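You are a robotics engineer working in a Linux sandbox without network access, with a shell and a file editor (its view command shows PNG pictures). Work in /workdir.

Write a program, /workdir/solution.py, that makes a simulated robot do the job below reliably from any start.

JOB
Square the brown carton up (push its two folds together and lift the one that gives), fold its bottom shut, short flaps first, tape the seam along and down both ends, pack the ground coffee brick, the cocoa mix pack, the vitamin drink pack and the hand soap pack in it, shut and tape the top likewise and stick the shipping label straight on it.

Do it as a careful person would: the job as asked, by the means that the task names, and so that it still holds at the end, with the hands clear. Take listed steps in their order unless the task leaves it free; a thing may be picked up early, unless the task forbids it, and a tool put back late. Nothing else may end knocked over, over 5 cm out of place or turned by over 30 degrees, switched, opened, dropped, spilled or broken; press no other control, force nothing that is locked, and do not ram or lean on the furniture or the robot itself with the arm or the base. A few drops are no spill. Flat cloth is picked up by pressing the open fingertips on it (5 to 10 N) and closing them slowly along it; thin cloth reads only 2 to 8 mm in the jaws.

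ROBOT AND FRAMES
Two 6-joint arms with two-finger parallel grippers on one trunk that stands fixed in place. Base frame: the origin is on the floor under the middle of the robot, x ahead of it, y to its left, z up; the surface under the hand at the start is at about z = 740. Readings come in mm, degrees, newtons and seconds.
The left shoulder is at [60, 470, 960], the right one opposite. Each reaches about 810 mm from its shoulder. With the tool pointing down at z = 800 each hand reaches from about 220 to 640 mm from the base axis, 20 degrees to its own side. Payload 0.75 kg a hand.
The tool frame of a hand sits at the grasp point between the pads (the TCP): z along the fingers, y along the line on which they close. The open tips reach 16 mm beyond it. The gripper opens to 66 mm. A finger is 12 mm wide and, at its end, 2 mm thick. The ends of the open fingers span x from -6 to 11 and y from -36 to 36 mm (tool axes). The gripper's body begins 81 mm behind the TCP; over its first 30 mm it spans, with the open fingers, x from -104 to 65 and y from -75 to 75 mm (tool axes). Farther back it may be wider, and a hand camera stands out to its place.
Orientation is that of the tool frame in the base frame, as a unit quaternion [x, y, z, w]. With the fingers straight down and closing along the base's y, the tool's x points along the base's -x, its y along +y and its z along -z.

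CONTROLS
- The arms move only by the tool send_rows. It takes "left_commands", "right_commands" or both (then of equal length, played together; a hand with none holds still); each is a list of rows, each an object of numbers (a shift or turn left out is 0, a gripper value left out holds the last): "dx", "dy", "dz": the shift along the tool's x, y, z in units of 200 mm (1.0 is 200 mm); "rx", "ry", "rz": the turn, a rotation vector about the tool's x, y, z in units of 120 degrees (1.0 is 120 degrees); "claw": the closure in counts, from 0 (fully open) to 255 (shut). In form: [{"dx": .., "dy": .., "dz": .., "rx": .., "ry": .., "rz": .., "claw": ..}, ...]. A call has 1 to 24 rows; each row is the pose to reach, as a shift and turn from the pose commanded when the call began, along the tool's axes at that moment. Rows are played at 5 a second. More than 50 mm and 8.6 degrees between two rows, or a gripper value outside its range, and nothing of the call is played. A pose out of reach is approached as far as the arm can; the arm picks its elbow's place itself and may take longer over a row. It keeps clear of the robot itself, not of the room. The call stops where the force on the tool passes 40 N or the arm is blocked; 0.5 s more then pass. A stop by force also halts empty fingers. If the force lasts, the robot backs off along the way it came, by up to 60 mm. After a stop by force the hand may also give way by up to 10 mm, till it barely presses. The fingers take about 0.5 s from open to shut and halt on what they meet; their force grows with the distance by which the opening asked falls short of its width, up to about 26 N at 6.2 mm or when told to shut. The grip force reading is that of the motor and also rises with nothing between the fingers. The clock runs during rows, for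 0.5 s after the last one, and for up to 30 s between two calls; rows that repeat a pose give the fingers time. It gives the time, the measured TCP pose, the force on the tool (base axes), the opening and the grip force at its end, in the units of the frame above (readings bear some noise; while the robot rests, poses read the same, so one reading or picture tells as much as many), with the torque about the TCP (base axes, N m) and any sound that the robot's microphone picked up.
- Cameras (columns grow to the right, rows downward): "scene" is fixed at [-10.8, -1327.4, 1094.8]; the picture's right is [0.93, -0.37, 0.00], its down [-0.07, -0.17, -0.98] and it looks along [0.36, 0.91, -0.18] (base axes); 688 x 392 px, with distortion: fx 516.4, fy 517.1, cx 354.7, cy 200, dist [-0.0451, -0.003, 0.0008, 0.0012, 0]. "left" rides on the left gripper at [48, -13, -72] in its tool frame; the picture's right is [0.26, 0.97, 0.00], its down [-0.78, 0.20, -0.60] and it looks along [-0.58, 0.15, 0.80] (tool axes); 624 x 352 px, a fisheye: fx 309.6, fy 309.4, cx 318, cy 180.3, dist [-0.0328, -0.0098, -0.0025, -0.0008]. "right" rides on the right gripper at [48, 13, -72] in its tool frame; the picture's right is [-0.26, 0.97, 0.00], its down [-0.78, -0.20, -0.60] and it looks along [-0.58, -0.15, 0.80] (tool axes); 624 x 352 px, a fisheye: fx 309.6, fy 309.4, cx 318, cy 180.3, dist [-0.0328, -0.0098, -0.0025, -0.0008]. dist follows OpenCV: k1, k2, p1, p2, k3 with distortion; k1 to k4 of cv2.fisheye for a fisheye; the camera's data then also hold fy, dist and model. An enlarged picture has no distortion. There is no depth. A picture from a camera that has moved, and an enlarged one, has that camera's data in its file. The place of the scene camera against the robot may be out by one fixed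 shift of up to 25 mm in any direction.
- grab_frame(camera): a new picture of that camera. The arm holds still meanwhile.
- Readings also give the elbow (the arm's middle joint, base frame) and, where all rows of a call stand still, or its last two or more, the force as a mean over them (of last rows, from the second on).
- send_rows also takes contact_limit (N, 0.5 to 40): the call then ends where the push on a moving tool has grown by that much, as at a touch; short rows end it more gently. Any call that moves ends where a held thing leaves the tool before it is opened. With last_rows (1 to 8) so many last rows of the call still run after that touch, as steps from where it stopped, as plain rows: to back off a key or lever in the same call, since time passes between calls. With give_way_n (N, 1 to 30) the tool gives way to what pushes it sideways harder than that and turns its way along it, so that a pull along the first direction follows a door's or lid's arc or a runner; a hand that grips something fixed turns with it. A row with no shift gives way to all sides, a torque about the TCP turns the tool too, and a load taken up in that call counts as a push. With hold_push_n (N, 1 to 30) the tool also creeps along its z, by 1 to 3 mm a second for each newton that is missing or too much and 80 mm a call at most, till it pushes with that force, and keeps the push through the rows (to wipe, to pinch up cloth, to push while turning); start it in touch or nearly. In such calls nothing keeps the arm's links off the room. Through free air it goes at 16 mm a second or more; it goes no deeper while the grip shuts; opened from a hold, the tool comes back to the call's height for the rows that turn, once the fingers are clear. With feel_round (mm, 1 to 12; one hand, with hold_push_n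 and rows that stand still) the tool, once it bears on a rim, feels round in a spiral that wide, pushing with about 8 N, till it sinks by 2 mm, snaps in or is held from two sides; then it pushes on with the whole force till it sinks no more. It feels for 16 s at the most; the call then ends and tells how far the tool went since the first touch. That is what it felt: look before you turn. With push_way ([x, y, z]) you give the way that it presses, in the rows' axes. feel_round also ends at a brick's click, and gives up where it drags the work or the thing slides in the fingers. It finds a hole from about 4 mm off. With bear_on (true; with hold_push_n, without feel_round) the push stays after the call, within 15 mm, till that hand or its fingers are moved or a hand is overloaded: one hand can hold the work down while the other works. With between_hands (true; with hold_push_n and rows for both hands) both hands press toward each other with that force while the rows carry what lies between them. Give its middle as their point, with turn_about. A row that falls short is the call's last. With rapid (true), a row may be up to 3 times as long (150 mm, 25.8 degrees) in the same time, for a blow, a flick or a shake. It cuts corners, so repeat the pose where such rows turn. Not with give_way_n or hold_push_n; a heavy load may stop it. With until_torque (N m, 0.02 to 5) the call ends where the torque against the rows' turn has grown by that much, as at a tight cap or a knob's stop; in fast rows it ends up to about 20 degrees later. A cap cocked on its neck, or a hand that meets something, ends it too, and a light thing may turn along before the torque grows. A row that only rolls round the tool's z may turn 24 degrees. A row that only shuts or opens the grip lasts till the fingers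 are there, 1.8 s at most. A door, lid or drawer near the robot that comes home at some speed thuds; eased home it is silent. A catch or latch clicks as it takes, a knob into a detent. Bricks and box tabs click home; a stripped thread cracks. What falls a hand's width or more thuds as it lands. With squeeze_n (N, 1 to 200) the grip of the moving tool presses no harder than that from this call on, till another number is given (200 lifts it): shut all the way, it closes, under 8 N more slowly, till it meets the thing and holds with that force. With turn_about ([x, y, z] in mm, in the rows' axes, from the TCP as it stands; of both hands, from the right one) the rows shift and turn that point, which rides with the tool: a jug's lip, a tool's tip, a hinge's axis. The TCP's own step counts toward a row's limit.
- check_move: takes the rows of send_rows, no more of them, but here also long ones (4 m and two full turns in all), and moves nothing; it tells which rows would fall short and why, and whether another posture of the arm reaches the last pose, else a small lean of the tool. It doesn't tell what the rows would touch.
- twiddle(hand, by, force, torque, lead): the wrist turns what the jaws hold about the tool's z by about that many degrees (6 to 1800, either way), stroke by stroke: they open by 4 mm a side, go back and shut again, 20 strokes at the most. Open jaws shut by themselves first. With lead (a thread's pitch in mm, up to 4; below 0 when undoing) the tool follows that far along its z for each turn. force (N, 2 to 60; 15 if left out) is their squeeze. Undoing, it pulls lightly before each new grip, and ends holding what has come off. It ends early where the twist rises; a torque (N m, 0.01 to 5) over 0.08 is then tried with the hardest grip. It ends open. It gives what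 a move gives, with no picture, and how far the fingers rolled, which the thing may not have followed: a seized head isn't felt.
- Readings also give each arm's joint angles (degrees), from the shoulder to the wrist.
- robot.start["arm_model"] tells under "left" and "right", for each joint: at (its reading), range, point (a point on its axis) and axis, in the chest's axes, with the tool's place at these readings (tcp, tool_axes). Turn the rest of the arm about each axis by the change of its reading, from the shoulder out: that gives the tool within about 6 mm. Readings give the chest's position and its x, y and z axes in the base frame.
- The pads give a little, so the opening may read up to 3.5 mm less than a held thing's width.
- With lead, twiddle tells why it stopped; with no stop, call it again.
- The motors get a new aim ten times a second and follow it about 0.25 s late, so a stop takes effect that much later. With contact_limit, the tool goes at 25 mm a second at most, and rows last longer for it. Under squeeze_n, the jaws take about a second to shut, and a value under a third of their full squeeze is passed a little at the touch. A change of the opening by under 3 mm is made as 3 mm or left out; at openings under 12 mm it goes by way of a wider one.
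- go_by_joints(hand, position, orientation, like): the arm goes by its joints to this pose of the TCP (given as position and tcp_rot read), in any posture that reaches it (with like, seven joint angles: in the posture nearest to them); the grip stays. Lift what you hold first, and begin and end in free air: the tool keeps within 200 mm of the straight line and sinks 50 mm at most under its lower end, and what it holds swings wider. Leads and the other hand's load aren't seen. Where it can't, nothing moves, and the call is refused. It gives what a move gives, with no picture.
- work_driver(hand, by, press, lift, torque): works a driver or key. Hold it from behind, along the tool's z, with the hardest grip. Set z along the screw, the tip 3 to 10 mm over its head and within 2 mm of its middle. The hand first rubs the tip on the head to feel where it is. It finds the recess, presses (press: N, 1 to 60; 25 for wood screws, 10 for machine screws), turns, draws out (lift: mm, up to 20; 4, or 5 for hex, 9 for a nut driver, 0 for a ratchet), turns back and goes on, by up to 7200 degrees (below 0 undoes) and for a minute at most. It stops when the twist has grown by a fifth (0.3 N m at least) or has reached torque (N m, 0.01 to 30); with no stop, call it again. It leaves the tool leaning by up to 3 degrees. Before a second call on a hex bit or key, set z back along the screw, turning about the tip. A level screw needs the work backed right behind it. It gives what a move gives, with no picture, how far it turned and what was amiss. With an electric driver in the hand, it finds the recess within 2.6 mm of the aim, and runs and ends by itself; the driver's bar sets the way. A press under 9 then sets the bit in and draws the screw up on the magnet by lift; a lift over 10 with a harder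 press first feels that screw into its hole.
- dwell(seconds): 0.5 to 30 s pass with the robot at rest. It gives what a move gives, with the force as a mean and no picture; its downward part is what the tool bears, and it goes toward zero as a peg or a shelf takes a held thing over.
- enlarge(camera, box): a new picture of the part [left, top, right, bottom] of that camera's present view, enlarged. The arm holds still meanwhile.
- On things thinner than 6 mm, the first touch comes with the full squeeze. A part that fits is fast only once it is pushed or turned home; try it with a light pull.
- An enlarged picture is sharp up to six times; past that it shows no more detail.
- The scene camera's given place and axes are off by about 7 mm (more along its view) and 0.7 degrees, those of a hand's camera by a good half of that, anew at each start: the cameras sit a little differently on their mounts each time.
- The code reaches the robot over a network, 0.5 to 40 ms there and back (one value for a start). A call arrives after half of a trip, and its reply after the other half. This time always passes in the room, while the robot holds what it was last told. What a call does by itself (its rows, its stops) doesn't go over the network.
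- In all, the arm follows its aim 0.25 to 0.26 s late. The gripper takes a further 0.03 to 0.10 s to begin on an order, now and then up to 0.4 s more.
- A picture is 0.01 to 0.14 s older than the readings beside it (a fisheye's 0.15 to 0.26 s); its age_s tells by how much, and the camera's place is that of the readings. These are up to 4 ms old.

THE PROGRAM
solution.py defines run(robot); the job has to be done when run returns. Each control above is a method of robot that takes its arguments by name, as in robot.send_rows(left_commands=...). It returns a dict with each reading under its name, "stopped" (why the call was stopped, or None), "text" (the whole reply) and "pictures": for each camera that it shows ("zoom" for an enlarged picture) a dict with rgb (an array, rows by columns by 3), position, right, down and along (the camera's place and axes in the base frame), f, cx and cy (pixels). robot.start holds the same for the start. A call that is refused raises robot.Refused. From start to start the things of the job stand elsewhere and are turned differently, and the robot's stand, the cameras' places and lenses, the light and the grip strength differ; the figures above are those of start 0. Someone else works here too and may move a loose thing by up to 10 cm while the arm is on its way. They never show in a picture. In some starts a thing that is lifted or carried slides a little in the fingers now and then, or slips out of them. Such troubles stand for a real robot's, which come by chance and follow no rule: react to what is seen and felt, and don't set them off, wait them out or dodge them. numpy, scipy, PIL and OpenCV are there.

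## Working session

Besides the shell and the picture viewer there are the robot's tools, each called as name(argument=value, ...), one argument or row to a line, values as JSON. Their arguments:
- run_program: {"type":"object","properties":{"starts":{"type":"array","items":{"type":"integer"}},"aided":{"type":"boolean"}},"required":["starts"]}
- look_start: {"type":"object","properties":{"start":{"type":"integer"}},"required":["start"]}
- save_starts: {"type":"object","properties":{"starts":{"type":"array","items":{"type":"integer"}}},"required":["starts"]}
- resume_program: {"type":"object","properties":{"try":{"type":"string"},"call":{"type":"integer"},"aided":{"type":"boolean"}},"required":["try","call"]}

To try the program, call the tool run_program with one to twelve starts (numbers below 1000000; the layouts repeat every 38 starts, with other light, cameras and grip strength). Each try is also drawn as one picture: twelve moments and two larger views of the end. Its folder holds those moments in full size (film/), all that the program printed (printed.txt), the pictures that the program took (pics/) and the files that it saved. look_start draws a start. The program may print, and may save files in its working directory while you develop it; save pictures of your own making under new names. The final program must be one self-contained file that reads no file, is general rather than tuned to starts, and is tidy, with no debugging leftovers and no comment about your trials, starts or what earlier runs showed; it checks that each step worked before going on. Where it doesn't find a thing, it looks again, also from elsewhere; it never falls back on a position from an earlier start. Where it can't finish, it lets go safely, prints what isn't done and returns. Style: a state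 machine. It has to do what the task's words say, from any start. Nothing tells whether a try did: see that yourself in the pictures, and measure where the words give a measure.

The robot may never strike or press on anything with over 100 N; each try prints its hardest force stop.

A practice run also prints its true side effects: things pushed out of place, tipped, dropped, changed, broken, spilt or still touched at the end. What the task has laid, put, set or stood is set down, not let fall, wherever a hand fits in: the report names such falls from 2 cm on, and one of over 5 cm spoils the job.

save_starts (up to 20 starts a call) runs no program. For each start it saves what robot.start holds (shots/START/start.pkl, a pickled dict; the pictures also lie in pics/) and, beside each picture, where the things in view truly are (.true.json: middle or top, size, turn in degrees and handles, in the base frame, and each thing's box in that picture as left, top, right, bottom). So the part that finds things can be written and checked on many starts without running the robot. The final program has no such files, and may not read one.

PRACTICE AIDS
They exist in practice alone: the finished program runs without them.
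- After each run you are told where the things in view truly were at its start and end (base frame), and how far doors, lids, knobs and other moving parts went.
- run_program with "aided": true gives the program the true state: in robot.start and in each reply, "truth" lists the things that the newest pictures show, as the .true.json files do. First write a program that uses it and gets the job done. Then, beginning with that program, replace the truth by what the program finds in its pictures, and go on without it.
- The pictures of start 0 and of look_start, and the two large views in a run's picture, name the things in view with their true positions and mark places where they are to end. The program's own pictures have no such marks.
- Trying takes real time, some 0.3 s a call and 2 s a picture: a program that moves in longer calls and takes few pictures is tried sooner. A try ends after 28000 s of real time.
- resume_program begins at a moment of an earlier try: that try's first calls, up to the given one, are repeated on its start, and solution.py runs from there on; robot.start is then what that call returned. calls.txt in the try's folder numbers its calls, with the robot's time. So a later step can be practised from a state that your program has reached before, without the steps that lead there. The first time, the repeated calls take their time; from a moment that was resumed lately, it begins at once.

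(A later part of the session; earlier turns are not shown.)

```bash
cd /workdir && cat src/g_plan.py
```

```text
# ---------------------------------------------------------------------------------------------
# Where on the table each piece of work is done
# ---------------------------------------------------------------------------------------------

def squaring_ways(carton):
    return [(LEFT, fixed_fold_stop(carton, wall)) for wall in (2, 83)] + \
           [(RIGHT, rising_fold_push(carton, wall)) for wall in (2, 60, 100, 135)]


def closing_ways(carton):
    ways = [(side, long_flap_pinch(carton, side, angle)) for side in SIDES for angle in (0, -75)]
    ways += [(RIGHT, backed(short_flap_pinch(carton, flap, 0), 45)) for flap in (Carton.FAR, Carton.NEAR)]
    ways += [(side, long_flap_push(carton, side, 90)) for side in SIDES]
    ways += [(LEFT, short_flaps_hold(carton)[0]), (LEFT, seam_span(carton, 3)), (LEFT, side_hold(carton, 3))]
    return ways + [(RIGHT, gun_at(carton, *place) @ GUN_GRIP) for place in ((165, 5, 85), TAPE_WAY[-1])]


def footprint(carton, margin=0):
    """A box round a lying carton's outline or a standing carton's walls."""
    x = (-110, 260) if carton.lies() else span(228)
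    y = span(254 if carton.lies() else 158)
    return box(carton.frame(), (x[0] - margin, x[1] + margin), (y[0] - margin, y[1] + margin), (0, 60))


class Planner(Workplace):
    """Chooses the spots for the work, and where the packs wait meanwhile."""

    def __init__(self, robot):
        super().__init__(robot)
        self.squaring_spot = self.closing_spot = self.packing_spot = self.gun_place = None

    def fixtures(self):
        return FURNITURE[1:] + self.leaflet + self.feeder.boxes() + self.gun.boxes()

    def awkwardness(self, ways, shapes, room=30):
        """By how many mm the hands have to stretch, and they or the carton's shapes come too near to what stands fast."""
        fixtures, hand = self.fixtures(), skin(hand_boxes(np.eye(4), SHUT), 45)
        stretch = sum(np.interp(reach(side, M), (545, 572, 700), (0, 27, 900)) for side, M in ways)
        cramp = sum(np.interp(clearance(at(M, hand), fixtures, 20), (-30, 8, 20), (500, 24, 0)) for _, M in ways)
        return stretch + cramp + 3 * sum(max(0, room - clearance(skin([shape], 30), fixtures, room)) for shape in shapes)

    def overhang(self, carton, margin):
        return max(0, self.near_edge + margin - skin([footprint(carton)], 500)[:, 0].min())

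    def choose_spots(self):
        def best(preferred, xs, ys, yaws, cost):
            return min((vec(*spot) for spot in itertools.product(xs, ys, yaws)),
                       key=lambda spot: cost(spot) + 0.15 * norm((spot - preferred) * (1, 1, 3)))

        def for_squaring(spot):
            carton = self.carton.moved(spot, "flat")
            leaning = box(carton.frame(), (-190, -110), span(254), (45, 110))
            return self.awkwardness(squaring_ways(carton), [footprint(carton), leaning]) + self.overhang(carton, -50)

        def for_closing(spot):
            tall, low = (self.carton.moved(spot, stance, 90, [0] * 4) for stance in ("upturned", "upright"))
            roller = box(low.frame(), (110, 160), span(60), (30, 100))
            clamps = [(side, half_turn_way(tall, side)[i]) for side in SIDES for i in (2, -3)]
            return self.awkwardness(closing_ways(tall) + closing_ways(low) + clamps, [footprint(low), roller]) / 2 + \
                3 * self.overhang(low, -28) + 2 * max(0, PLATFORM[0] + 75 - at(low.frame(), -114 * X)[0])

        def for_packing(spot):
            carton = self.carton.moved(spot, "upright", 90, [0] * 4)
            ways = [(LEFT, M) for pack in self.packs for M in packing_way(carton, pack, pack_grip(pack, 0, 18, 0))[::3]]
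            ways += [(side, long_flap_pinch(carton, side, -75)) for side in SIDES]
            return self.awkwardness(ways, [footprint(carton)]) / 2 + 3 * self.overhang(carton, -25) + \
                max(0, spot[1] + 380 - self.left_edge)

        self.packing_spot = best((335, 0, -20), range(305, 410, 15), range(-30, 90, 15), (-40, -25, -10), for_packing)
        self.squaring_spot = best((370, -125, -90), range(305, 410, 15), range(-170, -90, 15), (-100, -90, -80), for_squaring)
        self.closing_spot = best((375, -65, -18), range(330, 410, 15), range(-140, -40, 15), (-32, -25, -18, -11), for_closing)

    def landing(self):
        """The tube as it is to stand after its quarter turn: near the closing spot, with room for its slanting walls."""
        def cost(carton):
            ways = [(side, long_flap_pinch(carton, side)) for side in SIDES]
            return self.awkwardness(ways, carton.boxes()[2::3], 40) + 3 * self.overhang(carton, -30) + \
                0.2 * norm(carton.values[:3] - self.closing_spot)

        steps = itertools.product((-30, -15, 0, 15), (-30, -15, 0), (0, 10, 20))
        return min((self.carton.moved(self.closing_spot + step, "upturned", 75, [0] * 4) for step in steps), key=cost)

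    def turning_spot(self):
        """Where the carton is rolled over: near where it stands, with room round it."""
        def cost(carton):
            clamps = [(side, half_turn_way(carton, side)[i]) for side in SIDES for i in (2, -3)]
            return self.awkwardness(clamps, [footprint(carton)], 35) + 3 * self.overhang(carton, -15) + \
                0.2 * norm(carton.values[:3] - self.carton.values[:3])

        steps = itertools.product((-45, -30, -15, 0, 15), (-30, -15, 0, 15, 30), [0])
        return min((self.carton.moved(self.carton.values[:3] + step) for step in steps), key=cost).values[:3]

    def slide_plan(self):
        """The flat carton's stages: where it lies, shifted to where there is room, turned there, at the squaring spot."""
        carton, goal, fixtures = self.carton, self.carton.moved(self.squaring_spot), self.fixtures()[1:]
        here, yaw, outline = carton.middle(), carton.values[2], skin([box(np.eye(4), (-110, 260), span(254), (5, 5))], 25)
        outline = outline[(np.abs(outline[:, :2] - (75, 0)) > (180, 120)).any(1)]

        def room(*stages):
            points = np.concatenate([at(M, outline) for M in dense([stage.frame() for stage in stages], 40, 8)])
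            return clearance(points, fixtures, 24)

        turn = wrap(goal.values[2] - yaw)
        if abs(turn) < 4 or abs(turn) < 10 and room(carton.centred(goal.middle(), yaw)) > min(room(goal), 24) - 8:
            turn, goal = 0, carton.centred(goal.middle(), yaw)

        def plan(middle):
            return [carton, carton.centred(middle, yaw), carton.centred(middle, yaw + turn), goal]

        def cost(middle):
            stages = plan(middle)
            turning = [carton.centred(middle, yaw + share * turn) for share in np.linspace(0, 1, 2 + int(abs(turn) / 25))]
            presses = [(side, top_press(side, at(stage.frame(), point), 32)) for stage in turning[::len(turning) - 1]
                       for side, point in turning_points(stages[1], stages[2]).items()]
            lacks = (min(room(carton), 24) - room(*stages[:2]), 24 - room(*turning), min(room(goal), 24) - room(*stages[2:]))
            return 4 * np.maximum(lacks, 0).sum() + (self.awkwardness(presses, []) / 2 + 12 * (norm(middle - here) > 1) if turn else 0) + \
                0.05 * norm(middle - goal.middle()) + max(0, self.near_edge + 80 - middle[0])

        return plan(min([here, goal.middle()] + [vec(x, y, TABLE) for x in range(290, 450, 20) for y in range(-330, -140, 20)], key=cost))

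    def work_zones(self):
        """Boxes in which no pack may lie."""
        stages = [stage.frame() for stage in self.slide_plan()]
        zones = [footprint(self.carton.moved((*M[:2, 3], yaw_of(M))), 22) for M in dense(stages, 50, 15)[1:]]
        M = flat_pose(*self.squaring_spot)
        zones += [box(M, (-185, -110), span(290), (0, 60)), box(M, (-300, -110), span(110), (0, 60))]
        zones += [box(flat_pose(*self.closing_spot), span(110), (0, 255), (0, 60))]
        return zones + [footprint(self.carton.moved(spot, "upright"), 75) for spot in (self.closing_spot, self.packing_spot)]

    def gaps(self, pack, spots, *groups):
        """For each group of boxes, how far from them the pack would lie at each spot; last, how far within the table."""
        outline = skin(pack.boxes(vec(0, 0, 0)), 35)
        outline = outline[outline[:, 2] == outline[:, 2].max()]
        turned = {yaw: outline @ rot(Z, yaw).T for yaw in set(spots[:, 2])}
        points = np.array([turned[yaw] + (x, y, 0) for x, y, yaw in spots])
        edges = np.minimum(points[..., 0].min(1) - self.near_edge, self.left_edge - points[..., 1].max(1))
        return [np.min([distances(points, *b).min(1) for b in boxes], 0) for boxes in groups] + [edges]

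    def neighbours(self, pack):
        return [b for thing in self.packs + [self.carton] if thing is not pack for b in thing.boxes()]

    def spot_costs(self, pack, spots):
        """How bad the spots are for a pack that the left hand is to take later."""
        neighbours, fixtures, edges = self.gaps(pack, spots, self.neighbours(pack), self.fixtures())
        stretch = np.linalg.norm(spots[:, :2] - SHOULDER[LEFT][:2], axis=1)
        lacks = np.array([22 - edges, 26 - neighbours, 60 - fixtures, stretch - 520, 260 - stretch])
        return np.where((edges > 2) & (neighbours > 10), (4, 3, 2, 1, 1) @ np.maximum(lacks, 0), math.inf)

    def parking_places(self, pack):
        """Places (x, y, yaw) outside of the work zones, the best first."""
        spots = np.array(list(itertools.product(np.arange(self.near_edge + 35, 690, 15.0),
                                                np.arange(60, self.left_edge - 30, 15.0), range(0, 180, 30))))
        room = self.gaps(pack, spots, self.work_zones())[0]
        costs = self.spot_costs(pack, spots) - 0.3 * np.minimum(room, 110) + 20 * np.maximum(-room, 0)
        return [spots[i] for i in np.argsort(costs)[:25] if costs[i] < math.inf]

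    def pose_cost(self, side, M, opening, *ignored):
        """How awkward it is for a hand to come down to this pose; infinite where it cannot."""
        found = self.rig[side].posture_for([backed(M, 50), M]) if reach(side, M) < 585 else None
        if not found:
            return math.inf
        hand, obstacles = skin(hand_boxes(np.eye(4), opening), 12), self.obstacles(*ignored)[1:]
        room = min(clearance(at(backed(M, back), hand), obstacles, 25) + back / 10 for back in (0, 25, 50))
        return found[0] + 4 * (25 - room) if room > 2 else math.inf

    def grip_cost(self, pack, spot, grip):
        return self.pose_cost(LEFT, pack.frame(spot) @ grip, pack.opening, pack)

    def next_to_park(self, waiting):
        """The pack, grip and place for the handiest move out of the work zones; None if there is none."""
        takes = [(self.grip_cost(pack, pack.values, grip) + abs(lean) + abs(offset), pack, grip)
                 for pack in waiting for flip in (0, 180) for lean in (0, 18, -18, 30, -35) for offset in (0, 14, -14)
                 for grip in [pack_grip(pack, flip, lean, offset)]]
        places = {}
        for cost, pack, grip in sorted(takes, key=lambda take: take[0])[:12]:
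            if cost < math.inf:
                if pack not in places:
                    places[pack] = self.parking_places(pack)
                puts = [(self.grip_cost(pack, spot, grip) + 4 * rank, spot)
                        for rank, place in enumerate(places[pack]) for spot in (place, place + (0, 0, 180))]
                cost, spot = min(puts, key=lambda put: put[0], default=(math.inf, None))
                if cost < math.inf:
                    return pack, grip, spot
        return None

    def packing_grip(self, pack):
        """The handiest grip on a pack of those with which the hand fits into the carton; None if there is none."""
        cost, grip = min(((self.grip_cost(pack, pack.values, grip) + 10 * rank, grip)
                          for rank, (lean, offset) in enumerate(((15, -4), (22, 4), (6, -16), (-3, -26)))
                          for grip in (pack_grip(pack, flip, lean, offset) for flip in (0, 180))), key=lambda take: take[0])
        return grip if cost < math.inf else None

    def gun_grip(self, place):
        """The grip on the gun at a place. Where the wrist would come near its limit, the jaws are set askew."""
        def cost(twist):
            M = place @ askew(twist)
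            found = self.rig[RIGHT].posture_for([backed(M, 50), M, reachable(RIGHT, shift(M, Gun.hover * Z))])
            return found[0] + 7 * abs(twist) if found else math.inf

        def askew(twist):
            return about(GUN_GRIP, GUN_GRIP[:3, 3], Z, twist)

        return askew(min((0, 8, -8, 16, -16), key=cost))

    def nudge_plan(self, pack):
        """The hand and way that slide a pack, by its top, to where the left hand can take it better."""
        steps = np.array([length * rot(Z, angle)[:, 0] for angle in range(0, 360, 20) for length in (45, 80, 115, 150)])
        costs = self.spot_costs(pack, pack.values + steps) + 0.2 * np.linalg.norm(steps, axis=1)
        for share in (0.25, 0.5, 0.75):
            costs[self.gaps(pack, pack.values + share * steps, self.neighbours(pack) + self.fixtures())[0] < 6] = math.inf
        for i in np.argsort(costs)[:12]:
            point, options = at(pack.frame(), pack.size[2] * Z) - 8 * unit(steps[i]), []
            for side, lean, azimuth in itertools.product(SIDES, (15, 35), (0, -50, 50, -100, 100)):
                M = top_press(side, point, lean, azimuth)
                way = [M, shift(M, steps[i])]
                options.append((sum(self.pose_cost(side, M, SHUT, pack) for M in way), side, way))
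            cost, side, way = min(options, key=lambda option: option[0])
            if cost + costs[i] < math.inf:
                return side, way
        raise Trouble(f"no hand can get at the {pack.name}")

    def peeling_grip(self):
        """The grip on the label with which the left hand can both peel it off and stick it on."""
        def cost(twist):
            ways = peeling_way(self.feeder, label_grip(twist)), sticking_way(self.carton, label_grip(twist))
            return sum((self.rig[LEFT].posture_for(way) or [1e4])[0] for way in ways) + 3 * abs(twist)

        return label_grip(min((0, -12, -24, -36, 12), key=cost))

    def labelling_spot(self):
        """The nearest spot for the shut carton at which it is out of the left hand's way to the label."""
        here, grip = self.carton.values[:3], self.peeling_grip()
        hand = np.concatenate([at(M, skin(hand_boxes(np.eye(4), 40), 25)) for M in peeling_way(self.feeder, grip)[:3]])

        def cost(step):
            carton = self.carton.moved(here + step)
            walls = box(carton.frame(), span(228), span(158), (0, 106))
            ways = [(LEFT, M) for M in sticking_way(carton, grip)[::4]]
            return self.awkwardness(ways, [walls], 20) + 3 * self.overhang(carton, -25) + \
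                6 * (22 - clearance(hand, [walls], 22)) + 0.1 * norm(step) + 25 * step.any()

        return here + min((vec(x, y, 0) for x in range(-45, 46, 15) for y in range(-195, 46, 15)), key=cost)
```

```bash
cd /workdir && head -c 29500 src/h_skills.py
```

```text
# ---------------------------------------------------------------------------------------------
# Handling
# ---------------------------------------------------------------------------------------------

class Worker(Planner):
    """The pieces of handwork that the job is made of."""

    def withdraw(self, sides, back=25, up=30, step=15):
        """Takes hands off what they touch."""
        for side in sides:
            self.rig[side].exert()
        self.rig.move({side: reachable(side, shift(backed(self.rig[side].goal(), back), up * Z)) for side in sides}, step)

    def free_hand(self, side):
        """After trouble: takes a hand out of the work. It keeps only a pack, the gun or the label."""
        arm = self.rig[side]
        held = arm.held
        arm.exert()
        if held and arm.width < held.thing.grasp[0]:
            held.release()
        elif held and held.thing is self.carton:
            self.rig.move({side: shift(arm.goal(), (TABLE - skin(held.boxes(), 500)[:, 2].min()) * Z)}, 10)
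            held.release()
        if not arm.held:
            self.rig.grip(side, arm.width + 20, 3, squeeze_n=FULL_SQUEEZE)
        if clearance(skin(arm.boxes()), self.obstacles()[1:] + self.rig[other(side)].boxes()) < 40 or arm.goal()[2, 3] < TABLE + 80:
            self.withdraw([side], *((0, 110) if arm.held else (55, 30)), step=10)

    def drag(self, options, force):
        """Presses the shut fingers on something and slides it along, each hand by the handiest of its ways."""
        rig = self.rig
        ways = {side: self.approach(side, [[shift(way[0], 25 * Z)] + way for way in options[side]], SHUT)[1:]
                for side in options}
        rig.settle(*ways)
        rig.move({side: way[0] for side, way in ways.items()}, 9)
        for side in ways:
            rig[side].exert(-force * Z, EDGE)
        rig.stay(ways)
        rig.move({side: way[1:] for side, way in ways.items()}, 13)
        self.withdraw(ways, 0, 35)

    def nudge(self, pack):
        side, way = self.nudge_plan(pack)
        self.rest(other(side))
        self.drag({side: [way]}, 6)
        pack.values[:2] += (way[1] - way[0])[:2, 3]
        pack.sure = False
        if side == RIGHT:
            self.rest(RIGHT)

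    def take(self, thing, grip):
        """Picks a pack or the gun up. Returns False if it no longer lies where it was seen."""
        rig, side, last = self.rig, thing.hand, thing.values.copy()
        self.approach(side, [[backed(thing.frame() @ grip, 50), thing.frame() @ grip]], thing.opening)
        thing.sure = False
        if self.measure(thing, self.look(side), (14, 8, 4, 3)) < FITS or norm(thing.values - last) > 12:
            thing.values = last
            return False
        M = thing.frame() @ grip
        rig.move({side: backed(M, 27)}, 15)
        rig.settle(side)
        rig.move({side: M}, 9)
        miss = at(inv(rig[side].tool()), M[:3, 3]) * (1, 0, 1)
        rig.grip(side, SHUT, squeeze_n=thing.squeeze)
        if not rig[side].grasps(thing):
            raise Trouble(f"the {thing.name} is not in the jaws")
        rig[side].held = Held(thing, rig[side], pose(miss) @ inv(grip))
        if thing is self.gun:
            self.gun.marks = handle_marks(self.look(side)[0])
        rig.move({side: reachable(side, shift(M, thing.hover * Z))}, 10)
        return True

    def take_gun(self):
        """Picks the gun up. Jaws that are set askew turn it into line as they shut."""
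        grip = self.gun_grip(self.gun.frame())
        if self.take(self.gun, grip):
            held = self.rig[RIGHT].held
            held.taken = held.taken @ grip @ inv(GUN_GRIP)

    def gun_sits_well(self):
        """Notes how far the gun has slid in the jaws. Returns whether it can still be worked with."""
        held = self.rig[RIGHT].held
        (first_edge, first_end), (edge, end) = self.gun.marks, handle_marks(self.look(RIGHT)[0])
        along, down = end * first_edge / edge - first_end, (first_edge / edge - 1) * HANDLE_DEPTH
        print("   slide", round(along), round(down)) #DEV
        well = along < 20 and down < 14
        held.values[:3] = held.taken[:3, :3] @ (vec(0.7 * along, 0, 0) if well else vec(along, 0, -down))
        return well

    def hang_gun(self):
        """Takes the overturned gun by its tail, and lifts it till it hangs."""
        rig, gun, arm = self.rig, self.gun, self.rig[RIGHT]
        facings = [facing for facing in (1, -1) if arm.posture_for(laying_way(self.gun_place, -facing))]
        way = self.approach(RIGHT, [hanging_way(gun.frame(), facing, lean, last) for facing in facings
                                    for lean in (30, 10, -15) for last in (30, 0, -30)], gun.opening)
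        rig.move({RIGHT: backed(way[1], 27)}, 15)
        rig.settle(RIGHT)
        rig.move({RIGHT: way[1]}, 9)
        rig.grip(RIGHT, SHUT, squeeze_n=gun.squeeze)
        if not arm.grasps(gun):
            raise Trouble("the tape gun is not in the jaws")
        hanging = pose(way[2][:3, 3], rot(np.cross(Z, gun.frame()[:3, 0]), 85) @ gun.frame()[:3, :3]) @ pose(-TAIL)
        arm.held = Held(gun, arm, inv(way[2]) @ hanging)
        rig.move({RIGHT: way[2]}, 10)

    def put_gun_down(self):
        """Puts the gun in the hand down at its place. One that hangs by its tail is laid over on its plate."""
        rig, gun, held = self.rig, self.gun, self.rig[RIGHT].held
        if not gun.overturned:
            held.values[3:] = 0
            return self.set_down(gun, self.gun_place)
        facing = np.sign((held.taken @ GUN_GRIP)[1, 1])
        way = self.approach(RIGHT, [laying_way(self.gun_place, facing)], step=24)
        rig.move({RIGHT: way[1:3]}, 16, 4)
        rig.move({RIGHT: way[3:]}, 10)
        gun.overturned, held.taken = False, inv(way[-1]) @ self.gun_place
        held.release()
        rig.grip(RIGHT, gun.opening, 3, squeeze_n=FULL_SQUEEZE)
        self.withdraw([RIGHT], 50, 0)

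    def check_hold(self):
        """Measures how far the pack in the left hand has slid."""
        held = self.rig[LEFT].held
        self.rig.settle(LEFT)
        if self.measure(held, self.look(LEFT), (28, 20, 12, 7, 4, 3)) < FITS:
            held.values[:] = 0

    def set_down(self, thing, M):
        """Lowers a thing in the hand till its frame is at M, and lets go of it."""
        rig, side = self.rig, thing.hand
        held = rig[side].held
        self.approach(side, [[reachable(side, shift(held.hand_for(M), thing.hover * Z)), held.hand_for(M)]], step=28)
        if thing is self.gun:
            self.gun_sits_well()
        else:
            self.check_hold()
        rig.move({side: shift(held.hand_for(M), 15 * Z)}, 15)
        rig.settle(side)
        rig.move({side: shift(held.hand_for(M), -Z)}, 6)
        held.release()
        rig.grip(side, thing.opening, 3, squeeze_n=FULL_SQUEEZE)
        self.withdraw([side], 50, 0)

    def meet_folds(self, wall, higher):
        """Brings the fingertips to the lying carton's two folds. At a flat one, the table tells the height;
        one that is partly open is pushed back to the squaring spot."""
        rig, carton = self.rig, self.carton

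        def hands(gap, height=0.0):
            return {LEFT: shift(fixed_fold_stop(carton, wall, gap), height * Z),
                    RIGHT: shift(rising_fold_push(carton, wall, gap), height * Z)}

        offset = (self.squaring_spot[:2] - carton.values[:2]) @ carton.frame()[:2, 0]
        home = carton.moved(carton.values[:3] + offset * (carton.stance == "tube") * np.r_[carton.frame()[:2, 0], 0])
        for side in SIDES:
            later = [M for hand, M in squaring_ways(home) if hand == side]
            self.approach(side, [[hands(16, 30)[side], hands(0)[side]] + later[1:]], SHUT)
        rig.move(hands(10, 7), 12)
        rig.settle(*SIDES)
        if carton.stance == "flat":
            for side in SIDES:
                rig[side].exert(-3 * Z, EDGE)
            rig.move({LEFT: hands(6)[LEFT], RIGHT: hands(6, -4.5)[RIGHT]}, 4)
            higher += rig[RIGHT].lag()[2] - 1.5
            rig[RIGHT].exert()
            rig.move({RIGHT: hands(5, higher)[RIGHT]}, 3)
            rig.settle(RIGHT, within=0.8, along=Z)
        rig.move({LEFT: hands(0)[LEFT], RIGHT: hands(0, higher)[RIGHT]}, 3)
        if carton.stance == "tube":
            carton.values = home.values
            rig.move(hands(0), 8)

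    def push_open(self, first):
        """Pushes the folds together and lifts the one that gives, till the walls stand upright."""
        rig, carton = self.rig, self.carton

        def squeeze(wall, share=1.0):
            push = share * np.interp(wall, (7, 14, 25, 45, 90), (16, 13, 9, 5, 3)) * carton.frame()[:3, 0]
            rig[LEFT].exert(push - np.interp(wall, (25, 62), (3, 1)) * Z, EDGE)
            rig[RIGHT].exert(-push - np.interp(wall, (45, 90), (0, 9)) * Z, EDGE)

        def apart():
            return norm(at(rig[LEFT].tool(), EDGE) - at(rig[RIGHT].tool(), EDGE))

        def go(*walls, step=7):
            rig.move({LEFT: [fixed_fold_stop(carton, wall) for wall in walls],
                      RIGHT: [rising_fold_push(carton, wall) for wall in walls]}, step)

        for share in (0.5, 1):
            squeeze(first, share)
            rig.stay(SIDES, 2)
        before = apart()
        for wall in (wall for wall in (7, 14, 25, 35, 45, 54, 62, 69, 75, 83, 90) if wall > first + 3):
            squeeze(wall)
            go(wall)
            if wall == 35 and first < 10 and apart() > before - 7:
                go(20, 4, step=12)
                raise Trouble("the carton did not open")
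        carton.stance, carton.values[Carton.WALL] = "tube", 90

    def lean_over(self):
        """Leans the walls over as far as they go, so that they spring back to about square."""
        rig, carton = self.rig, self.carton
        rig[LEFT].exert()
        rig[RIGHT].exert(-10 * Z - 2 * carton.frame()[:3, 0], EDGE)
        rig.move({LEFT: fixed_fold_stop(carton, 100), RIGHT: rising_fold_push(carton, 96)}, 12)
        self.rest(LEFT)
        rig.move({RIGHT: [rising_fold_push(carton, wall) for wall in (105, 115, 125, 137)]}, 11)
        rig[RIGHT].exert(-4 * Z, EDGE)
        rig.move({RIGHT: [rising_fold_push(carton, wall) for wall in (125, 112, 100, 90)]}, 11)
        rig[RIGHT].exert()
        rig.move({RIGHT: [shift(rising_fold_push(carton, 85, gap), up * Z) for gap, up in ((3, 4), (14, 14), (30, 45))]}, 7)
        carton.values[Carton.WALL] = 84

    def pinch(self, poses):
        """Shuts the jaws on flaps, and moves the hands to where the flaps lie flat in the jaws."""
        self.rig.stay(poses, 2, dict.fromkeys(poses, SHUT), squeeze_n=FULL_SQUEEZE)
        self.rig.move(poses, 7)
        for side in poses:
            if not self.rig[side].grasps(self.carton):
                raise Trouble(f"the {side} hand has no flap in its jaws")

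    def quarter_turn(self):
        """Lifts the lying tube by its upper bottom flap, and stands it on its top flaps."""
        rig, carton, arm = self.rig, self.carton, self.rig[RIGHT]
        standing = self.landing()
        self.rest(LEFT)
        for rise in (55, 125):
            ways = [quarter_turn_way(carton, standing, lean, rise) for lean in (20, 10, 30)]
            outline = at(inv(ways[0][-1]), skin(standing.boxes(), 40))
            if min(clearance(at(M, outline), self.obstacles(carton)[2:], 30) for M in ways[0][5:-1]) > 20:
                break
        way = self.approach(RIGHT, ways, 50)
        end = way[-1]
        rig.move({RIGHT: way[1:3]}, 12)
        self.pinch({RIGHT: way[3]})
        carton.stance, carton.values = standing.stance, standing.values
        arm.held = Held(carton, arm, inv(end) @ carton.frame())
        rig.move({RIGHT: way[4]}, 12)
        rig.move({RIGHT: way[5:-1] + [shift(end, 45 * Z)]}, 24, 5)
        rig.settle(RIGHT)
        rig.move({RIGHT: [shift(end, 15 * Z), shift(end, 2 * Z)]}, 7)
        rig.grip(RIGHT, 44, 3)
        arm.held = None
        self.withdraw([RIGHT], 60, 0)

    def spread_at(self, spot):
        """Takes the standing carton by both long flaps, draws it to a spot, trues it up and spreads those flaps."""
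        rig, carton = self.rig, self.carton
        stages = [carton.moved(carton.values[:3] + share * (spot - carton.values[:3])) for share in np.linspace(0, 1, 5)]
        if carton.stance == "upturned":
            stages += [carton.moved(spot, wall=wall) for wall in (90 + 10 * np.sign(90 - carton.values[Carton.WALL]), 90)]
        ways = {}
        for side in SIDES:
            angle = min(carton.values[Carton.LONG_FLAP[side]], -14)
            ways[side] = [long_flap_pinch(carton, side)] + [long_flap_pinch(stage, side, angle) for stage in stages]
            ways[side] += [long_flap_pinch(stages[-1], side, spread) for spread in (-45, -60, -75, -55, -36)]
            self.approach(side, [[backed(ways[side][0], 50)] + ways[side]], 44)
        rig.settle(*SIDES)
        rig.move({side: way[0] for side, way in ways.items()}, 12)
        self.pinch({side: way[1] for side, way in ways.items()})
        rig.move({side: way[2:] for side, way in ways.items()}, 12)
        carton.values = np.r_[stages[-1].values[:Carton.LEFT_FLAP], -35, -35]
        rig.stay(SIDES, 3, dict.fromkeys(SIDES, 40))
        self.withdraw(SIDES, 55, 0)

    def fold_short(self, flap):
        """Bends a short flap inward in the jaws, then presses it well past level so that it stays low."""
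        rig, carton, arm = self.rig, self.carton, self.rig[RIGHT]
        first = max(carton.values[flap], 8)
        start = short_flap_pinch(carton, flap, carton.values[flap])
        bends = [short_flap_pinch(carton, flap, angle) for angle in np.linspace(first, 60, 4)]
        stages = np.array([(60, 57, 13), (60, 54, 13), (62, 49, 17), (66, 43, 23), (71, 37, 30), (77, 31, 37), (83, 25, 43),
                           (89, 19, 47), (95, 14, 50), (102, 10, 50), (110, 7, 50), (117, 5, 50), (124, 5, 50), (124, 5, 50)])
        presses = [short_flap_press(carton, flap, *stage) for stage in stages]
        leaves = [shift(short_flap_press(carton, flap, bend, 5, 50), up * Z) for bend, up in ((100, 10), (90, 105))]
        self.approach(RIGHT, [[backed(start, 45), start] + bends + presses], 60)
        rig.move({RIGHT: start}, 12)
        self.pinch({RIGHT: bends[0]})
        rig.move({RIGHT: bends[1:]}, 8)
        arm.exert(-3 * Z, END)
        rig.play({RIGHT: arm.follow(presses, arm.goal_q)}, {RIGHT: list(stages[:, 2])})
        arm.exert()
        rig.move({RIGHT: leaves}, 15)
        carton.values[flap] = 75

    def fold_long(self, side):
        """Pushes a long flap down from outside, and keeps it down."""
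        rig, carton, flap = self.rig, self.carton, Carton.LONG_FLAP[side]
        outward = SIGN[side] * carton.mouth()[:3, 1]
        way = [long_flap_push(carton, side, angle) for angle in np.linspace(carton.values[flap] - 6, 90, 9)]
        self.approach(side, [[shift(way[0], 30 * outward)] + way], SHUT)
        rig.move({side: way[:-3]}, 8)
        rig[side].exert(-4 * Z - 3 * outward, END)
        rig.move({side: way[-3:-1]}, 6)
        rig[side].exert(-9 * Z, END)
        rig.move({side: way[-1]}, 5)
        print("   lag", side, rig[side].lag().round()) #DEV
        if rig[side].lag()[2] > 14:
            raise Trouble(f"the {side} long flap does not go down")
        carton.values[flap] = 90

    def hold_shorts(self):
        rig, carton = self.rig, self.carton
        way = self.approach(LEFT, [short_flaps_hold(carton)], OPEN)
        rig.move({LEFT: way[1]}, 14)
        for force, M in ((4, way[2]), (8, way[3])):
            rig[LEFT].exert(-force * Z, END)
            rig.move({LEFT: M}, 6)
        carton.values[[Carton.FAR, Carton.NEAR]] = 95

    def span_seam(self):
        """The left hand holds both long flaps down."""
        rig, carton = self.rig, self.carton
        way = self.approach(LEFT, [[seam_span(carton, height) for height in (75, 55, 3)]], OPEN)
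        rig.move({LEFT: way[1]}, 12)
        rig[LEFT].exert(-14 * Z, END)
        rig.move({LEFT: way[2]}, 7)
        print("   lag span", rig[LEFT].lag().round()) #DEV
        if rig[LEFT].lag()[2] > 12:
            raise Trouble("the long flaps do not go down")
        carton.values[Carton.FAR:] = 90

    def leave_flap(self, side):
        self.rig[side].exert()
        aside = (15 if side == LEFT else -70) * self.carton.mouth()[:3, 1]
        self.rig.move({side: shift(self.rig[side].goal(), aside + 75 * Z)}, 14)

    def roll(self, push, *places, step=8):
        """Moves the gun's roller through places (along, height, tilt) while it presses (along, up)."""
        arm, mouth = self.rig[RIGHT], self.carton.mouth()
        arm.exert(mouth[:3, :3] @ vec(push[0], 0, push[1]), arm.held.in_tool()[:3, 3])
        self.rig.move({RIGHT: [arm.held.hand_for(gun_at(self.carton, *place)) for place in places]}, step, 3)

    def aim_gun(self, place):
        """The gun pivots in the jaws. The left camera shows how far the roller is off the seam by that."""
        rig, held = self.rig, self.rig[RIGHT].held
        across = np.arange(-80.0, 81)
        band = np.stack(np.meshgrid(np.arange(-16, 5, 4), [-9], across, indexing="ij"), -1).reshape(6, -1, 3)
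        for _ in range(5):
            self.roll((0, 0), place, step=10)
            rig.settle(RIGHT, within=3)
            view = self.look(LEFT)[0]
            profile = sample(view.tint("tape"), view.project(at(held.frame(), band))).mean(0)
            match = np.convolve(profile, np.repeat((-1, 1, -1), (8, 48, 8)) / 48, "same")
            aside = across[match.argmax()] if match.max() > 0.3 else 0
            print("   aim", aside) #DEV
            held.values[4] += math.degrees(aside / norm(GUN_GRIP[:3, 3]))
            if match.max() > 0.5 and abs(aside) < 6:
                return
        raise Trouble("the gun's roller is not to be seen")

    def tape_far_end(self):
        """Draws the tape up the far wall and onto the flaps, which the left hand holds down."""
        rig, carton, held = self.rig, self.carton, self.rig[RIGHT].held
        twin = carton.changed(carton.values)
        self.measure(twin, self.look(LEFT), (20, 12, 7, 4, 3), plain=0.5)
        print("   refit", np.round(gap_between(twin.mouth(), carton.mouth()), 1)) #DEV
        if np.less(gap_between(twin.mouth(), carton.mouth()), (10, 2.5)).all():
            carton.values[:3] = twin.values[:3]
        held.values[4] = -8
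        self.approach(RIGHT, [[held.hand_for(gun_at(carton, *place)) for place in TAPE_WAY]], step=24)
        if not self.gun_sits_well():
            raise Trouble("the gun has slid in the jaws")
        self.aim_gun(TAPE_WAY[0])
        self.roll((0, 0), *TAPE_WAY[1:3], step=15)
        rig.settle(RIGHT, within=3)
        self.roll((-4, 0), (114, -48, 85), (94, -48, 94), step=6)
        for push_up, height in ((1, -8), (0, -46), (1, -8)):
            self.roll((-4, push_up), (94, height, 94), step=5)
        self.roll((-2, 1), (112, 8, 86), TAPE_WAY[3], step=6)
        self.aim_gun((104, 36, 82))
        self.land_gun(90, 82)
        for along in (70, 101, 65):
            self.roll((0, -4), (along, 10, 82), step=6)
            self.note_roller_on_top()

    def note_roller_on_top(self):
        """The gun creeps along the jaws. Where its roller bears on the flaps, the hand's height tells how far."""
        held = self.rig[RIGHT].held
        held.values[:3] += held.in_tool()[:3, 0] * (at(inv(self.carton.mouth()), held.frame()[:3, 3])[2] - ROLLER)

    def land_gun(self, along, tilt):
        """Lowers the roller in steps till it bears on the flaps."""
        lags = []
        for height in range(30, 5, -6):
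            self.roll((0, 0), (along, height, tilt))
            lags.append(self.rig[RIGHT].lag()[2])
            if lags[-1] > lags[0] + 4:
                return self.note_roller_on_top()

    def tape_near_end(self):
        """The left hand steps aside. The roller goes over the near edge, presses it, rubs the wall and cuts the tape."""
        rig, carton = self.rig, self.carton
        self.withdraw([LEFT], 25, 25)
        way = self.approach(LEFT, [[side_hold(carton, 30), side_hold(carton, 3)]], SHUT)
        rig[LEFT].exert(-14 * Z, END)
        rig.move({LEFT: way[1]}, 7)
        lowest = at(carton.mouth(), (-125, 0, -50))
        tilt = np.clip(math.degrees(math.atan2(PLATFORM[1] - lowest[2], lowest[0] - PLATFORM[0])), 27, 40)
        self.roll((-1, -4), (0, 9, 77), (-112, 9, 68), step=10)
        self.roll((-1, -2), (-128, 9, 66), step=4)
        self.roll((0, 0), (-142, 6, 62), (-140, -7, 42), step=7)
        rig.settle(RIGHT, within=2.5)
        self.roll((4, 0), (-121, -7, 40), step=6)
        self.roll((0, 0), (-138, -7, 40))
        self.rub_near_wall(tilt)
        self.roll((4, 0), (-124, -50, 58), step=5)
        self.roll((0, 0), (-140, -35, 58), (-150, 80, 50), step=15)
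        self.withdraw([LEFT], 40, 30)

    def rub_near_wall(self, tilt):
        """Rubs down and up the near wall till the tape has been heard to rip in two strokes.

        Pressed on this wall, the gun gives in the jaws and pivots toward the hand. So a silent stroke
        is followed by a deeper one, and a silent round by one that allows for more pivoting.
        """
        rig, deeper = self.rig, 0
        for pivot in (2, 6):
            rig[RIGHT].held.values[4] += pivot
            self.roll((0, 0), (deeper - 138, deeper - 19, tilt))
            self.roll((6, 0), (deeper - 118, deeper - 19, tilt), (deeper - 118, deeper - 8, tilt), step=6)
            rips = []
            for push_up, height in ((-1, -46), (0, -4), (-1, -46), (0, -4), (-1, -46)):
                rig.heard = ""
                self.roll((6, push_up), (deeper - 118, deeper + height, tilt), step=4)
                rips.append("rip" in rig.heard)
                if sum(rips) > 1 and push_up:
                    return
                deeper = min(deeper + 7 * (not rips[-1]), 14)
            self.roll((0, 0), (deeper - 140, deeper - 46, tilt))

    def half_turn(self):
        """Both hands press on the long walls, lift the carton, roll it over and set it on its taped bottom."""
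        rig, carton = self.rig, self.carton
        spot = self.turning_spot()
        turned = carton.moved(spot, "upright", 180 - carton.values[Carton.WALL], [0] * 4)
        ways = {side: half_turn_way(carton, side)[:4] + half_turn_way(carton.moved(spot), side)[3:] for side in SIDES}

        def go(first, last, step):
            rig.move({side: way[first:last] for side, way in ways.items()}, step, 4.5)

        for side in SIDES:
            self.approach(side, [ways[side]], OPEN)
        go(1, 2, 10)
        rig.settle(*SIDES)
        for side in SIDES:
            rig[side].exert(-10 * SIGN[side] * carton.mouth()[:3, 1], TIP)
        go(2, 3, 2)
        go(3, -3, 10)
        go(-3, -2, 6)
        carton.stance, carton.values = turned.stance, turned.values
        for side in SIDES:
            rig[side].exert()
        go(-2, None, 10)

    def stow(self, pack):
        """Lowers the pack in the left hand into the carton, and lets go of it close over the floor."""
        rig, arm = self.rig, self.rig[LEFT]
        held = arm.held
        self.approach(LEFT, [packing_way(self.carton, pack, inv(held.in_tool()))], step=28)
        self.check_hold()
        way = packing_way(self.carton, pack, inv(held.in_tool()))
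        rig.move({LEFT: way[1]}, 14)
        rig.settle(LEFT)
        rig.move({LEFT: way[2:]}, 9)
        print("   lag stow", arm.lag().round()) #DEV
        if arm.lag()[2] > 4:    # a finger has come down on the next pack
            way[-1] = shift(way[-1], 6 * pack.quarter[1] * self.carton.frame()[:3, 1])
            rig.move({LEFT: way[-1]}, 3)
            print("   lag stow", arm.lag().round()) #DEV
        if arm.lag()[2] > 25:
            rig.move({LEFT: way[1::-1]}, 14)
            raise Trouble(f"the {pack.name} does not go down into the carton")
        held.release()
        pack.floor = TABLE + Carton.FLOOR
        rig.grip(LEFT, pack.size[1] + 7, 3, squeeze_n=FULL_SQUEEZE)
        rig.move({LEFT: [backed(way[-1], 25)] + way[1::-1]}, 14)

    def peel_label(self):
        rig, arm, feeder = self.rig, self.rig[LEFT], self.feeder
        grip = self.peeling_grip()
        way = self.approach(LEFT, [peeling_way(feeder, grip)], 40)
        rig.move({LEFT: way[1]}, 9)
        rig.settle(LEFT)
        rig.move({LEFT: way[2]}, 6)
        miss = at(inv(arm.tool()), way[2][:3, 3]) * (1, 0, 1)
        rig.grip(LEFT, SHUT, 3, squeeze_n=FULL_SQUEEZE)
        rig.move({LEFT: way[3:]}, 7)
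        feeder.has_label = False
        arm.held = Held(Label(feeder.label_place(), (14, 6)), arm, pose(miss) @ inv(grip))

    def lay_label(self):
        """Lays the label down. The right hand holds it while the finger under it is drawn out."""
        rig, arm, place = self.rig, self.rig[LEFT], self.carton.label_place()
        arm.held.values *= (1, 0, 1, 0, 1, 0)
        way = sticking_way(self.carton, inv(arm.held.in_tool()))
        rig.move({LEFT: way[0]}, 10)
        rig.settle(LEFT)
        rig.move({LEFT: way[1:-1]}, 8)
        rig.settle(LEFT)
        rig.move({LEFT: way[-1]}, 4)
        arm.held = None
        self.dab_label([(30, 0)], 10)
        leaves = [shift(way[-1], place[:3, :3] @ vec(along, 0, up)) for along, up in ((-2, 7), (-30, 9), (-50, 25), (-70, 70))]
        rig.move({LEFT: leaves[0]}, 3, openings={LEFT: 14})
        rig.move({LEFT: leaves[1]}, 4)
        rig.move({LEFT: leaves[2:]}, 10)

    def dab_label(self, points, force):
        """The right hand presses on points of the label, one after the other, and stays on the last."""
        rig, place = self.rig, self.carton.label_place()
        presses = [label_press(place, *point) for point in points]
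        if not rig[RIGHT].forces:
            self.approach(RIGHT, [[shift(presses[0], 30 * Z)] + presses], SHUT)
        for M in presses:
            rig[RIGHT].exert()
            rig.move({RIGHT: [shift(rig[RIGHT].goal(), 16 * Z), shift(M, 16 * Z), M]}, 12)
            rig[RIGHT].exert(-force * Z, EDGE)
            rig.stay([RIGHT], 2)
```

```bash
cd /workdir && tail -c +29501 src/h_skills.py; cat src/i_job.py
```

```text
# ---------------------------------------------------------------------------------------------
# The state machine
# ---------------------------------------------------------------------------------------------

class State(Enum):
    LOOK_ROUND = auto()
    MAKE_ROOM = auto()
    SLIDE_CARTON = auto()
    SQUARE_UP = auto()
    CHECK_SQUARE = auto()
    STAND_UP = auto()
    SPREAD_FLAPS = auto()
    FOLD_SHORT_FLAPS = auto()
    FOLD_LONG_FLAPS = auto()
    FETCH_GUN = auto()
    TAPE_SEAM = auto()
    PUT_GUN_BACK = auto()
    CHECK_TAPE = auto()
    TURN_OVER = auto()
    CHECK_TURN = auto()
    CHECK_PACKS = auto()
    FETCH_PACK = auto()
    STOW_PACK = auto()
    CLEAR_WAY = auto()
    FETCH_LABEL = auto()
    STICK_LABEL = auto()
    PRESS_LABEL = auto()
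    RECOVER = auto()
    GIVE_UP = auto()
    DONE = auto()


# Where the job is taken up again after trouble, if not in the state that had it.
FALLBACK = {State.SQUARE_UP: State.CHECK_SQUARE, State.STAND_UP: State.CHECK_SQUARE,
            State.FOLD_LONG_FLAPS: State.FOLD_SHORT_FLAPS, State.FETCH_GUN: State.PUT_GUN_BACK,
            State.TAPE_SEAM: State.PUT_GUN_BACK, State.TURN_OVER: State.CHECK_TURN,
            State.FETCH_PACK: State.CHECK_PACKS, State.STOW_PACK: State.CHECK_PACKS, State.FETCH_LABEL: State.CLEAR_WAY}
FAULTS = Trouble, ValueError, LookupError, ArithmeticError
MOST_TROUBLES, MOST_VISITS, MOST_TAPE_PASSES = 5, 30, 4
END_UP = {"upturned": "bottom", "upright": "top"}


class Job(Worker):
    """Each state has a method of its name, which returns the next state."""

    def __init__(self, robot):
        super().__init__(robot)
        self.state = self.resume = State.LOOK_ROUND
        self.visits, self.troubles, self.passes = Counter(), Counter(), Counter()
        self.undone = ["squaring the carton up", "taping the bottom", *(f"packing the {pack.name}" for pack in self.packs),
                       "taping the top", "sticking the label on"]

    def run(self):
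        while self.state is not State.DONE:
            self.visits[self.state] += 1
            try:
                if self.visits[self.state] > MOST_VISITS:
                    self.state = State.GIVE_UP
                self.state = self.step()
            except FAULTS as trouble:
                print(f"{self.state.name}: {trouble}")
                if not isinstance(trouble, Trouble): import traceback; print(traceback.format_exc()) #DEV
                self.troubles[self.state] += 1
                if self.state is not State.RECOVER:
                    self.resume = FALLBACK.get(self.state, self.state)
                self.state = State.RECOVER if self.troubles[self.state] < MOST_TROUBLES else State.GIVE_UP
        print("Not done: " + ", ".join(self.undone) if self.undone else "The job is done.")

    def step(self):
        return getattr(self, self.state.name.lower())()

    def tick_off(self, task):
        self.undone = [other_task for other_task in self.undone if other_task != task]

    def note_gun_place(self):
        """The gun is to go back to where it lies now, in line with the jaws that take it."""
        self.gun_place = self.gun.frame() @ self.gun_grip(self.gun.frame()) @ inv(GUN_GRIP)

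    def gun_in_place(self):
        return np.less(gap_between(self.gun.frame(), self.gun_place), (25, 12)).all()

    def recover(self):
        for side in (RIGHT, LEFT):
            self.free_hand(side)
        for side in SIDES:
            self.rig.wake(side)
        held = self.rig[LEFT].held
        if held and held.thing in self.packs:
            self.set_down(held.thing, held.thing.frame())
        self.rest(*(side for side in SIDES if not self.rig[side].held))
        return self.resume

    def give_up(self):
        for side in (RIGHT, LEFT):
            with contextlib.suppress(*FAULTS):
                self.free_hand(side)
                held = self.rig[side].held
                if held and held.thing is self.gun:
                    self.put_gun_down()
                elif held and held.thing in self.packs:
                    self.set_down(held.thing, held.thing.frame())
                self.rest(side)
        return State.DONE

    def look_round(self):
        for side in SIDES:
            self.rig.wake(side)
        self.survey()
        self.note_gun_place()
        self.choose_spots()
        self.rest(RIGHT)
        return State.MAKE_ROOM

    def make_room(self):
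        """Parks the packs that lie where the carton is to be worked on."""
        for pack in self.packs:
            if not pack.sure:
                self.locate(pack, LEFT)
        zones = self.work_zones()
        waiting = [pack for pack in self.packs if pack.moves < 1 and clearance(skin(pack.boxes(), 15), zones) < -6]
        if not waiting:
            self.rest(LEFT)
            return State.SLIDE_CARTON
        pack, grip, spot = self.next_to_park(waiting) or (waiting[0], None, None)
        if grip is None:
            self.nudge(pack)
        elif self.take(pack, grip):
            self.set_down(pack, pack.frame(spot))
            pack.moves += 1
        return State.MAKE_ROOM

    def slide_carton(self):
        """Slides the flat carton to the squaring spot: one hand shifts it, two hands turn it."""
        carton = self.carton
        self.locate(carton, RIGHT)
        _, shifted, turned, goal = self.slide_plan()
        turn, far = wrap(turned.values[2] - carton.values[2]), norm(shifted.middle() - carton.middle()) > 30
        if abs(turn) < 1 and norm(goal.middle() - carton.middle()) < 12:
            return State.SQUARE_UP
        if abs(turn) < 1 or far:
            stages, points = [carton, shifted, goal if abs(turn) < 1 else shifted], {RIGHT: vec(10, 0, 8)}
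        else:
            angles = np.linspace(0, np.clip(turn, -65, 65), 6)[1:]
            stages = [carton] + [carton.centred(shifted.middle(), carton.values[2] + angle) for angle in angles]
            points = turning_points(carton, stages[-1])
        self.drag({side: drag_ways(side, [at(stage.frame(), point) for stage in stages]) for side, point in points.items()}, 8)
        carton.values = stages[-1].values
        self.rest(LEFT)
        return State.SLIDE_CARTON

    def square_up(self):
        carton = self.carton
        wall = 2 if carton.stance == "flat" else carton.values[Carton.WALL]
        self.meet_folds(wall, (0, -1, 1)[(self.visits[self.state] - 1) % 3])
        self.push_open(wall)
        self.lean_over()
        return State.CHECK_SQUARE

    def check_square(self):
        carton = self.carton
        spot = carton.values[:3] if carton.lies() else self.squaring_spot
        self.inspect(*(carton.moved(spot, stance, wall, [0] * 4)
                       for stance, wall in (("tube", 84), ("tube", 55), ("tube", 28), ("flat", 2))))
        if carton.stance == "flat":
            return State.SLIDE_CARTON
        if carton.lies() and carton.values[Carton.WALL] < 68:
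            return State.SQUARE_UP
        self.tick_off("squaring the carton up")
        return State.STAND_UP if carton.lies() else State.SPREAD_FLAPS

    def stand_up(self):
        self.quarter_turn()
        return State.CHECK_SQUARE

    def spread_flaps(self):
        """Draws the standing carton to where it is to be packed or shut, and spreads its long flaps."""
        self.inspect()
        packing = self.carton.stance == "upright" and not all(pack.packed() for pack in self.packs)
        self.spread_at(self.packing_spot if packing else self.closing_spot)
        self.rest(LEFT)
        return State.CHECK_PACKS if packing else State.FOLD_SHORT_FLAPS

    def fold_short_flaps(self):
        carton = self.carton
        self.inspect(*(carton.moved(carton.values[:3], flaps=(70, 70, *long_flaps))
                       for long_flaps in ((-32, -32), (-32, 48), (48, 48)) if carton.values[Carton.RIGHT_FLAP] > 0))
        raised = [flap for flap in (Carton.FAR, Carton.NEAR) if carton.values[flap] < 50]
        displaced = norm(carton.values[:2] - self.closing_spot[:2]) > 30 or abs(carton.values[Carton.WALL] - 90) > 8
        if displaced and min(carton.values[Carton.LEFT_FLAP:]) < 0 or raised and max(carton.values[Carton.LEFT_FLAP:]) > 0:
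            return State.SPREAD_FLAPS
        if not raised:
            return State.FOLD_LONG_FLAPS
        self.fold_short(raised[0])
        return State.FOLD_SHORT_FLAPS

    def fold_long_flaps(self):
        carton = self.carton
        self.rest(RIGHT)
        shorts_free = carton.values[Carton.LEFT_FLAP] < 20
        if shorts_free:
            self.hold_shorts()
        self.fold_long(RIGHT)
        if shorts_free:
            self.withdraw([LEFT], 90, 15)
        self.fold_long(LEFT)
        self.leave_flap(LEFT)
        carton.values[Carton.LEFT_FLAP] = 50
        self.span_seam()
        self.leave_flap(RIGHT)
        return State.FETCH_GUN

    def fetch_gun(self):
        self.inspect()
        self.locate(self.gun, RIGHT)
        if self.gun.overturned:
            return State.PUT_GUN_BACK
        if not self.gun_in_place():
            self.note_gun_place()
        self.take_gun()
        if self.rig[RIGHT].held and not self.gun_sits_well():
            self.set_down(self.gun, self.gun_place)
        return State.TAPE_SEAM if self.rig[RIGHT].held else State.FETCH_GUN

    def tape_seam(self):
        self.passes[self.carton.stance] += 1
        self.tape_far_end()
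        self.tape_near_end()
        self.rest(LEFT)
        return State.PUT_GUN_BACK

    def put_gun_back(self):
        """Brings the gun to its place, also one that has slipped out. The job goes on without one that is lost."""
        if self.rig[RIGHT].held:
            self.put_gun_down()
        try:
            self.locate(self.gun, RIGHT)
        except Lost as lost:
            print(lost)
            return State.CHECK_TAPE
        if self.gun.overturned:
            self.hang_gun()
        elif self.gun_in_place():
            return State.CHECK_TAPE
        else:
            self.take_gun()
        return State.PUT_GUN_BACK

    def check_tape(self):
        """Goes on if the tape is whole. If not, the seam is taped again."""
        carton = self.carton
        self.inspect(carton.moved(carton.values[:3], flaps=(80, 80, 48, 48)))
        if max(carton.values[Carton.LEFT_FLAP:]) < 75:
            return State.FOLD_LONG_FLAPS
        carton.values[Carton.FAR:] = 90
        gaps = self.tape_gaps()
        if not gaps:
            self.tick_off(f"taping the {END_UP[carton.stance]}")
        elif self.passes[carton.stance] < MOST_TAPE_PASSES:
            print("The tape has a gap at the " + " and the ".join(gaps))
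            self.rest(RIGHT)
            self.span_seam()
            return State.FETCH_GUN
        return State.TURN_OVER if carton.stance == "upturned" else State.CLEAR_WAY

    def turn_over(self):
        self.half_turn()
        self.rest(LEFT)
        return State.CHECK_TURN

    def check_turn(self):
        carton = self.carton
        self.inspect(*(carton.moved(carton.values[:3], stance, flaps=[angle] * 4)
                       for stance, angle in (("upright", 0), ("upturned", 90)) if stance != carton.stance))
        return State.SPREAD_FLAPS if carton.stance == "upright" else State.TURN_OVER

    def check_packs(self):
        self.inspect()
        self.look_inside()
        self.rest(RIGHT)
        for pack in self.packs:
            if pack.packed():
                self.tick_off(f"packing the {pack.name}")
        displaced = norm(self.carton.values[:2] - self.packing_spot[:2]) > 35
        return State.SPREAD_FLAPS if displaced or all(pack.packed() for pack in self.packs) else State.FETCH_PACK

    def fetch_pack(self):
        pack = next(pack for pack in self.packs if not pack.packed())
        if not pack.sure:
            self.locate(pack, LEFT)
        grip = self.packing_grip(pack)
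        if grip is None:
            self.nudge(pack)
            self.rest(LEFT)
            return State.CHECK_PACKS
        return State.STOW_PACK if self.take(pack, grip) else State.FETCH_PACK

    def stow_pack(self):
        self.inspect()
        self.rest(RIGHT)
        self.stow(self.rig[LEFT].held.thing)
        self.rest(LEFT)
        return State.CHECK_PACKS

    def clear_way(self):
        """Draws the carton aside if it stands in the left hand's way to the label."""
        carton = self.carton
        self.inspect()
        self.rest(RIGHT)
        self.locate(self.feeder, LEFT)
        spot = self.labelling_spot()
        if norm(spot - carton.values[:3]) < 1 or self.visits[self.state] > 3:
            return State.FETCH_LABEL
        self.rest(LEFT)
        self.drag({RIGHT: [[top_press(RIGHT, at(stage.mouth(), 2 * Z), 10) for stage in (carton, carton.moved(spot))]]}, 12)
        carton.values[:3] = spot
        return State.CLEAR_WAY

    def fetch_label(self):
        self.peel_label()
        return State.STICK_LABEL

    def stick_label(self):
        arm = self.rig[LEFT]
        if not arm.held:
            return State.PRESS_LABEL
        self.approach(LEFT, [sticking_way(self.carton, inv(arm.held.taken))], step=24)
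        self.rig.settle(LEFT)
        for height in (230, 300):
            self.gaze(RIGHT, arm.held.landmarks(), [vec(x, y, height) for x in (0, 50, 100) for y in (-40, -90)])
            arm.held.values[:] = 0
            if self.measure(arm.held, self.look(RIGHT), (20, 12, 7, 4, 3)) > FITS:
                self.lay_label()
                self.rest(LEFT)
                return State.PRESS_LABEL
        arm.held, self.feeder.has_label = None, True
        self.rest(LEFT)
        return State.CLEAR_WAY

    def press_label(self):
        """Presses the label on all over, and checks that it lies straight."""
        carton = self.carton
        self.dab_label([(along, across) for along in (38, 0, -38) for across in (-20, 20)], 8)
        self.withdraw([RIGHT], 0, 40)
        self.inspect()
        label = Label(carton.label_place())
        self.gaze(RIGHT, label.landmarks(), [vec(x, y, 260) for x in (0, -50, 50) for y in (-40, -90)])
        found = self.measure(label, self.look(RIGHT), (20, 12, 7, 4, 3)) > FITS
        if found and np.less(gap_between(label.frame(), carton.label_place()), (15, 5)).all():
            self.tick_off("sticking the label on")
        self.rest(RIGHT)
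        return State.DONE


def run(robot):
    Job(robot).run()
```

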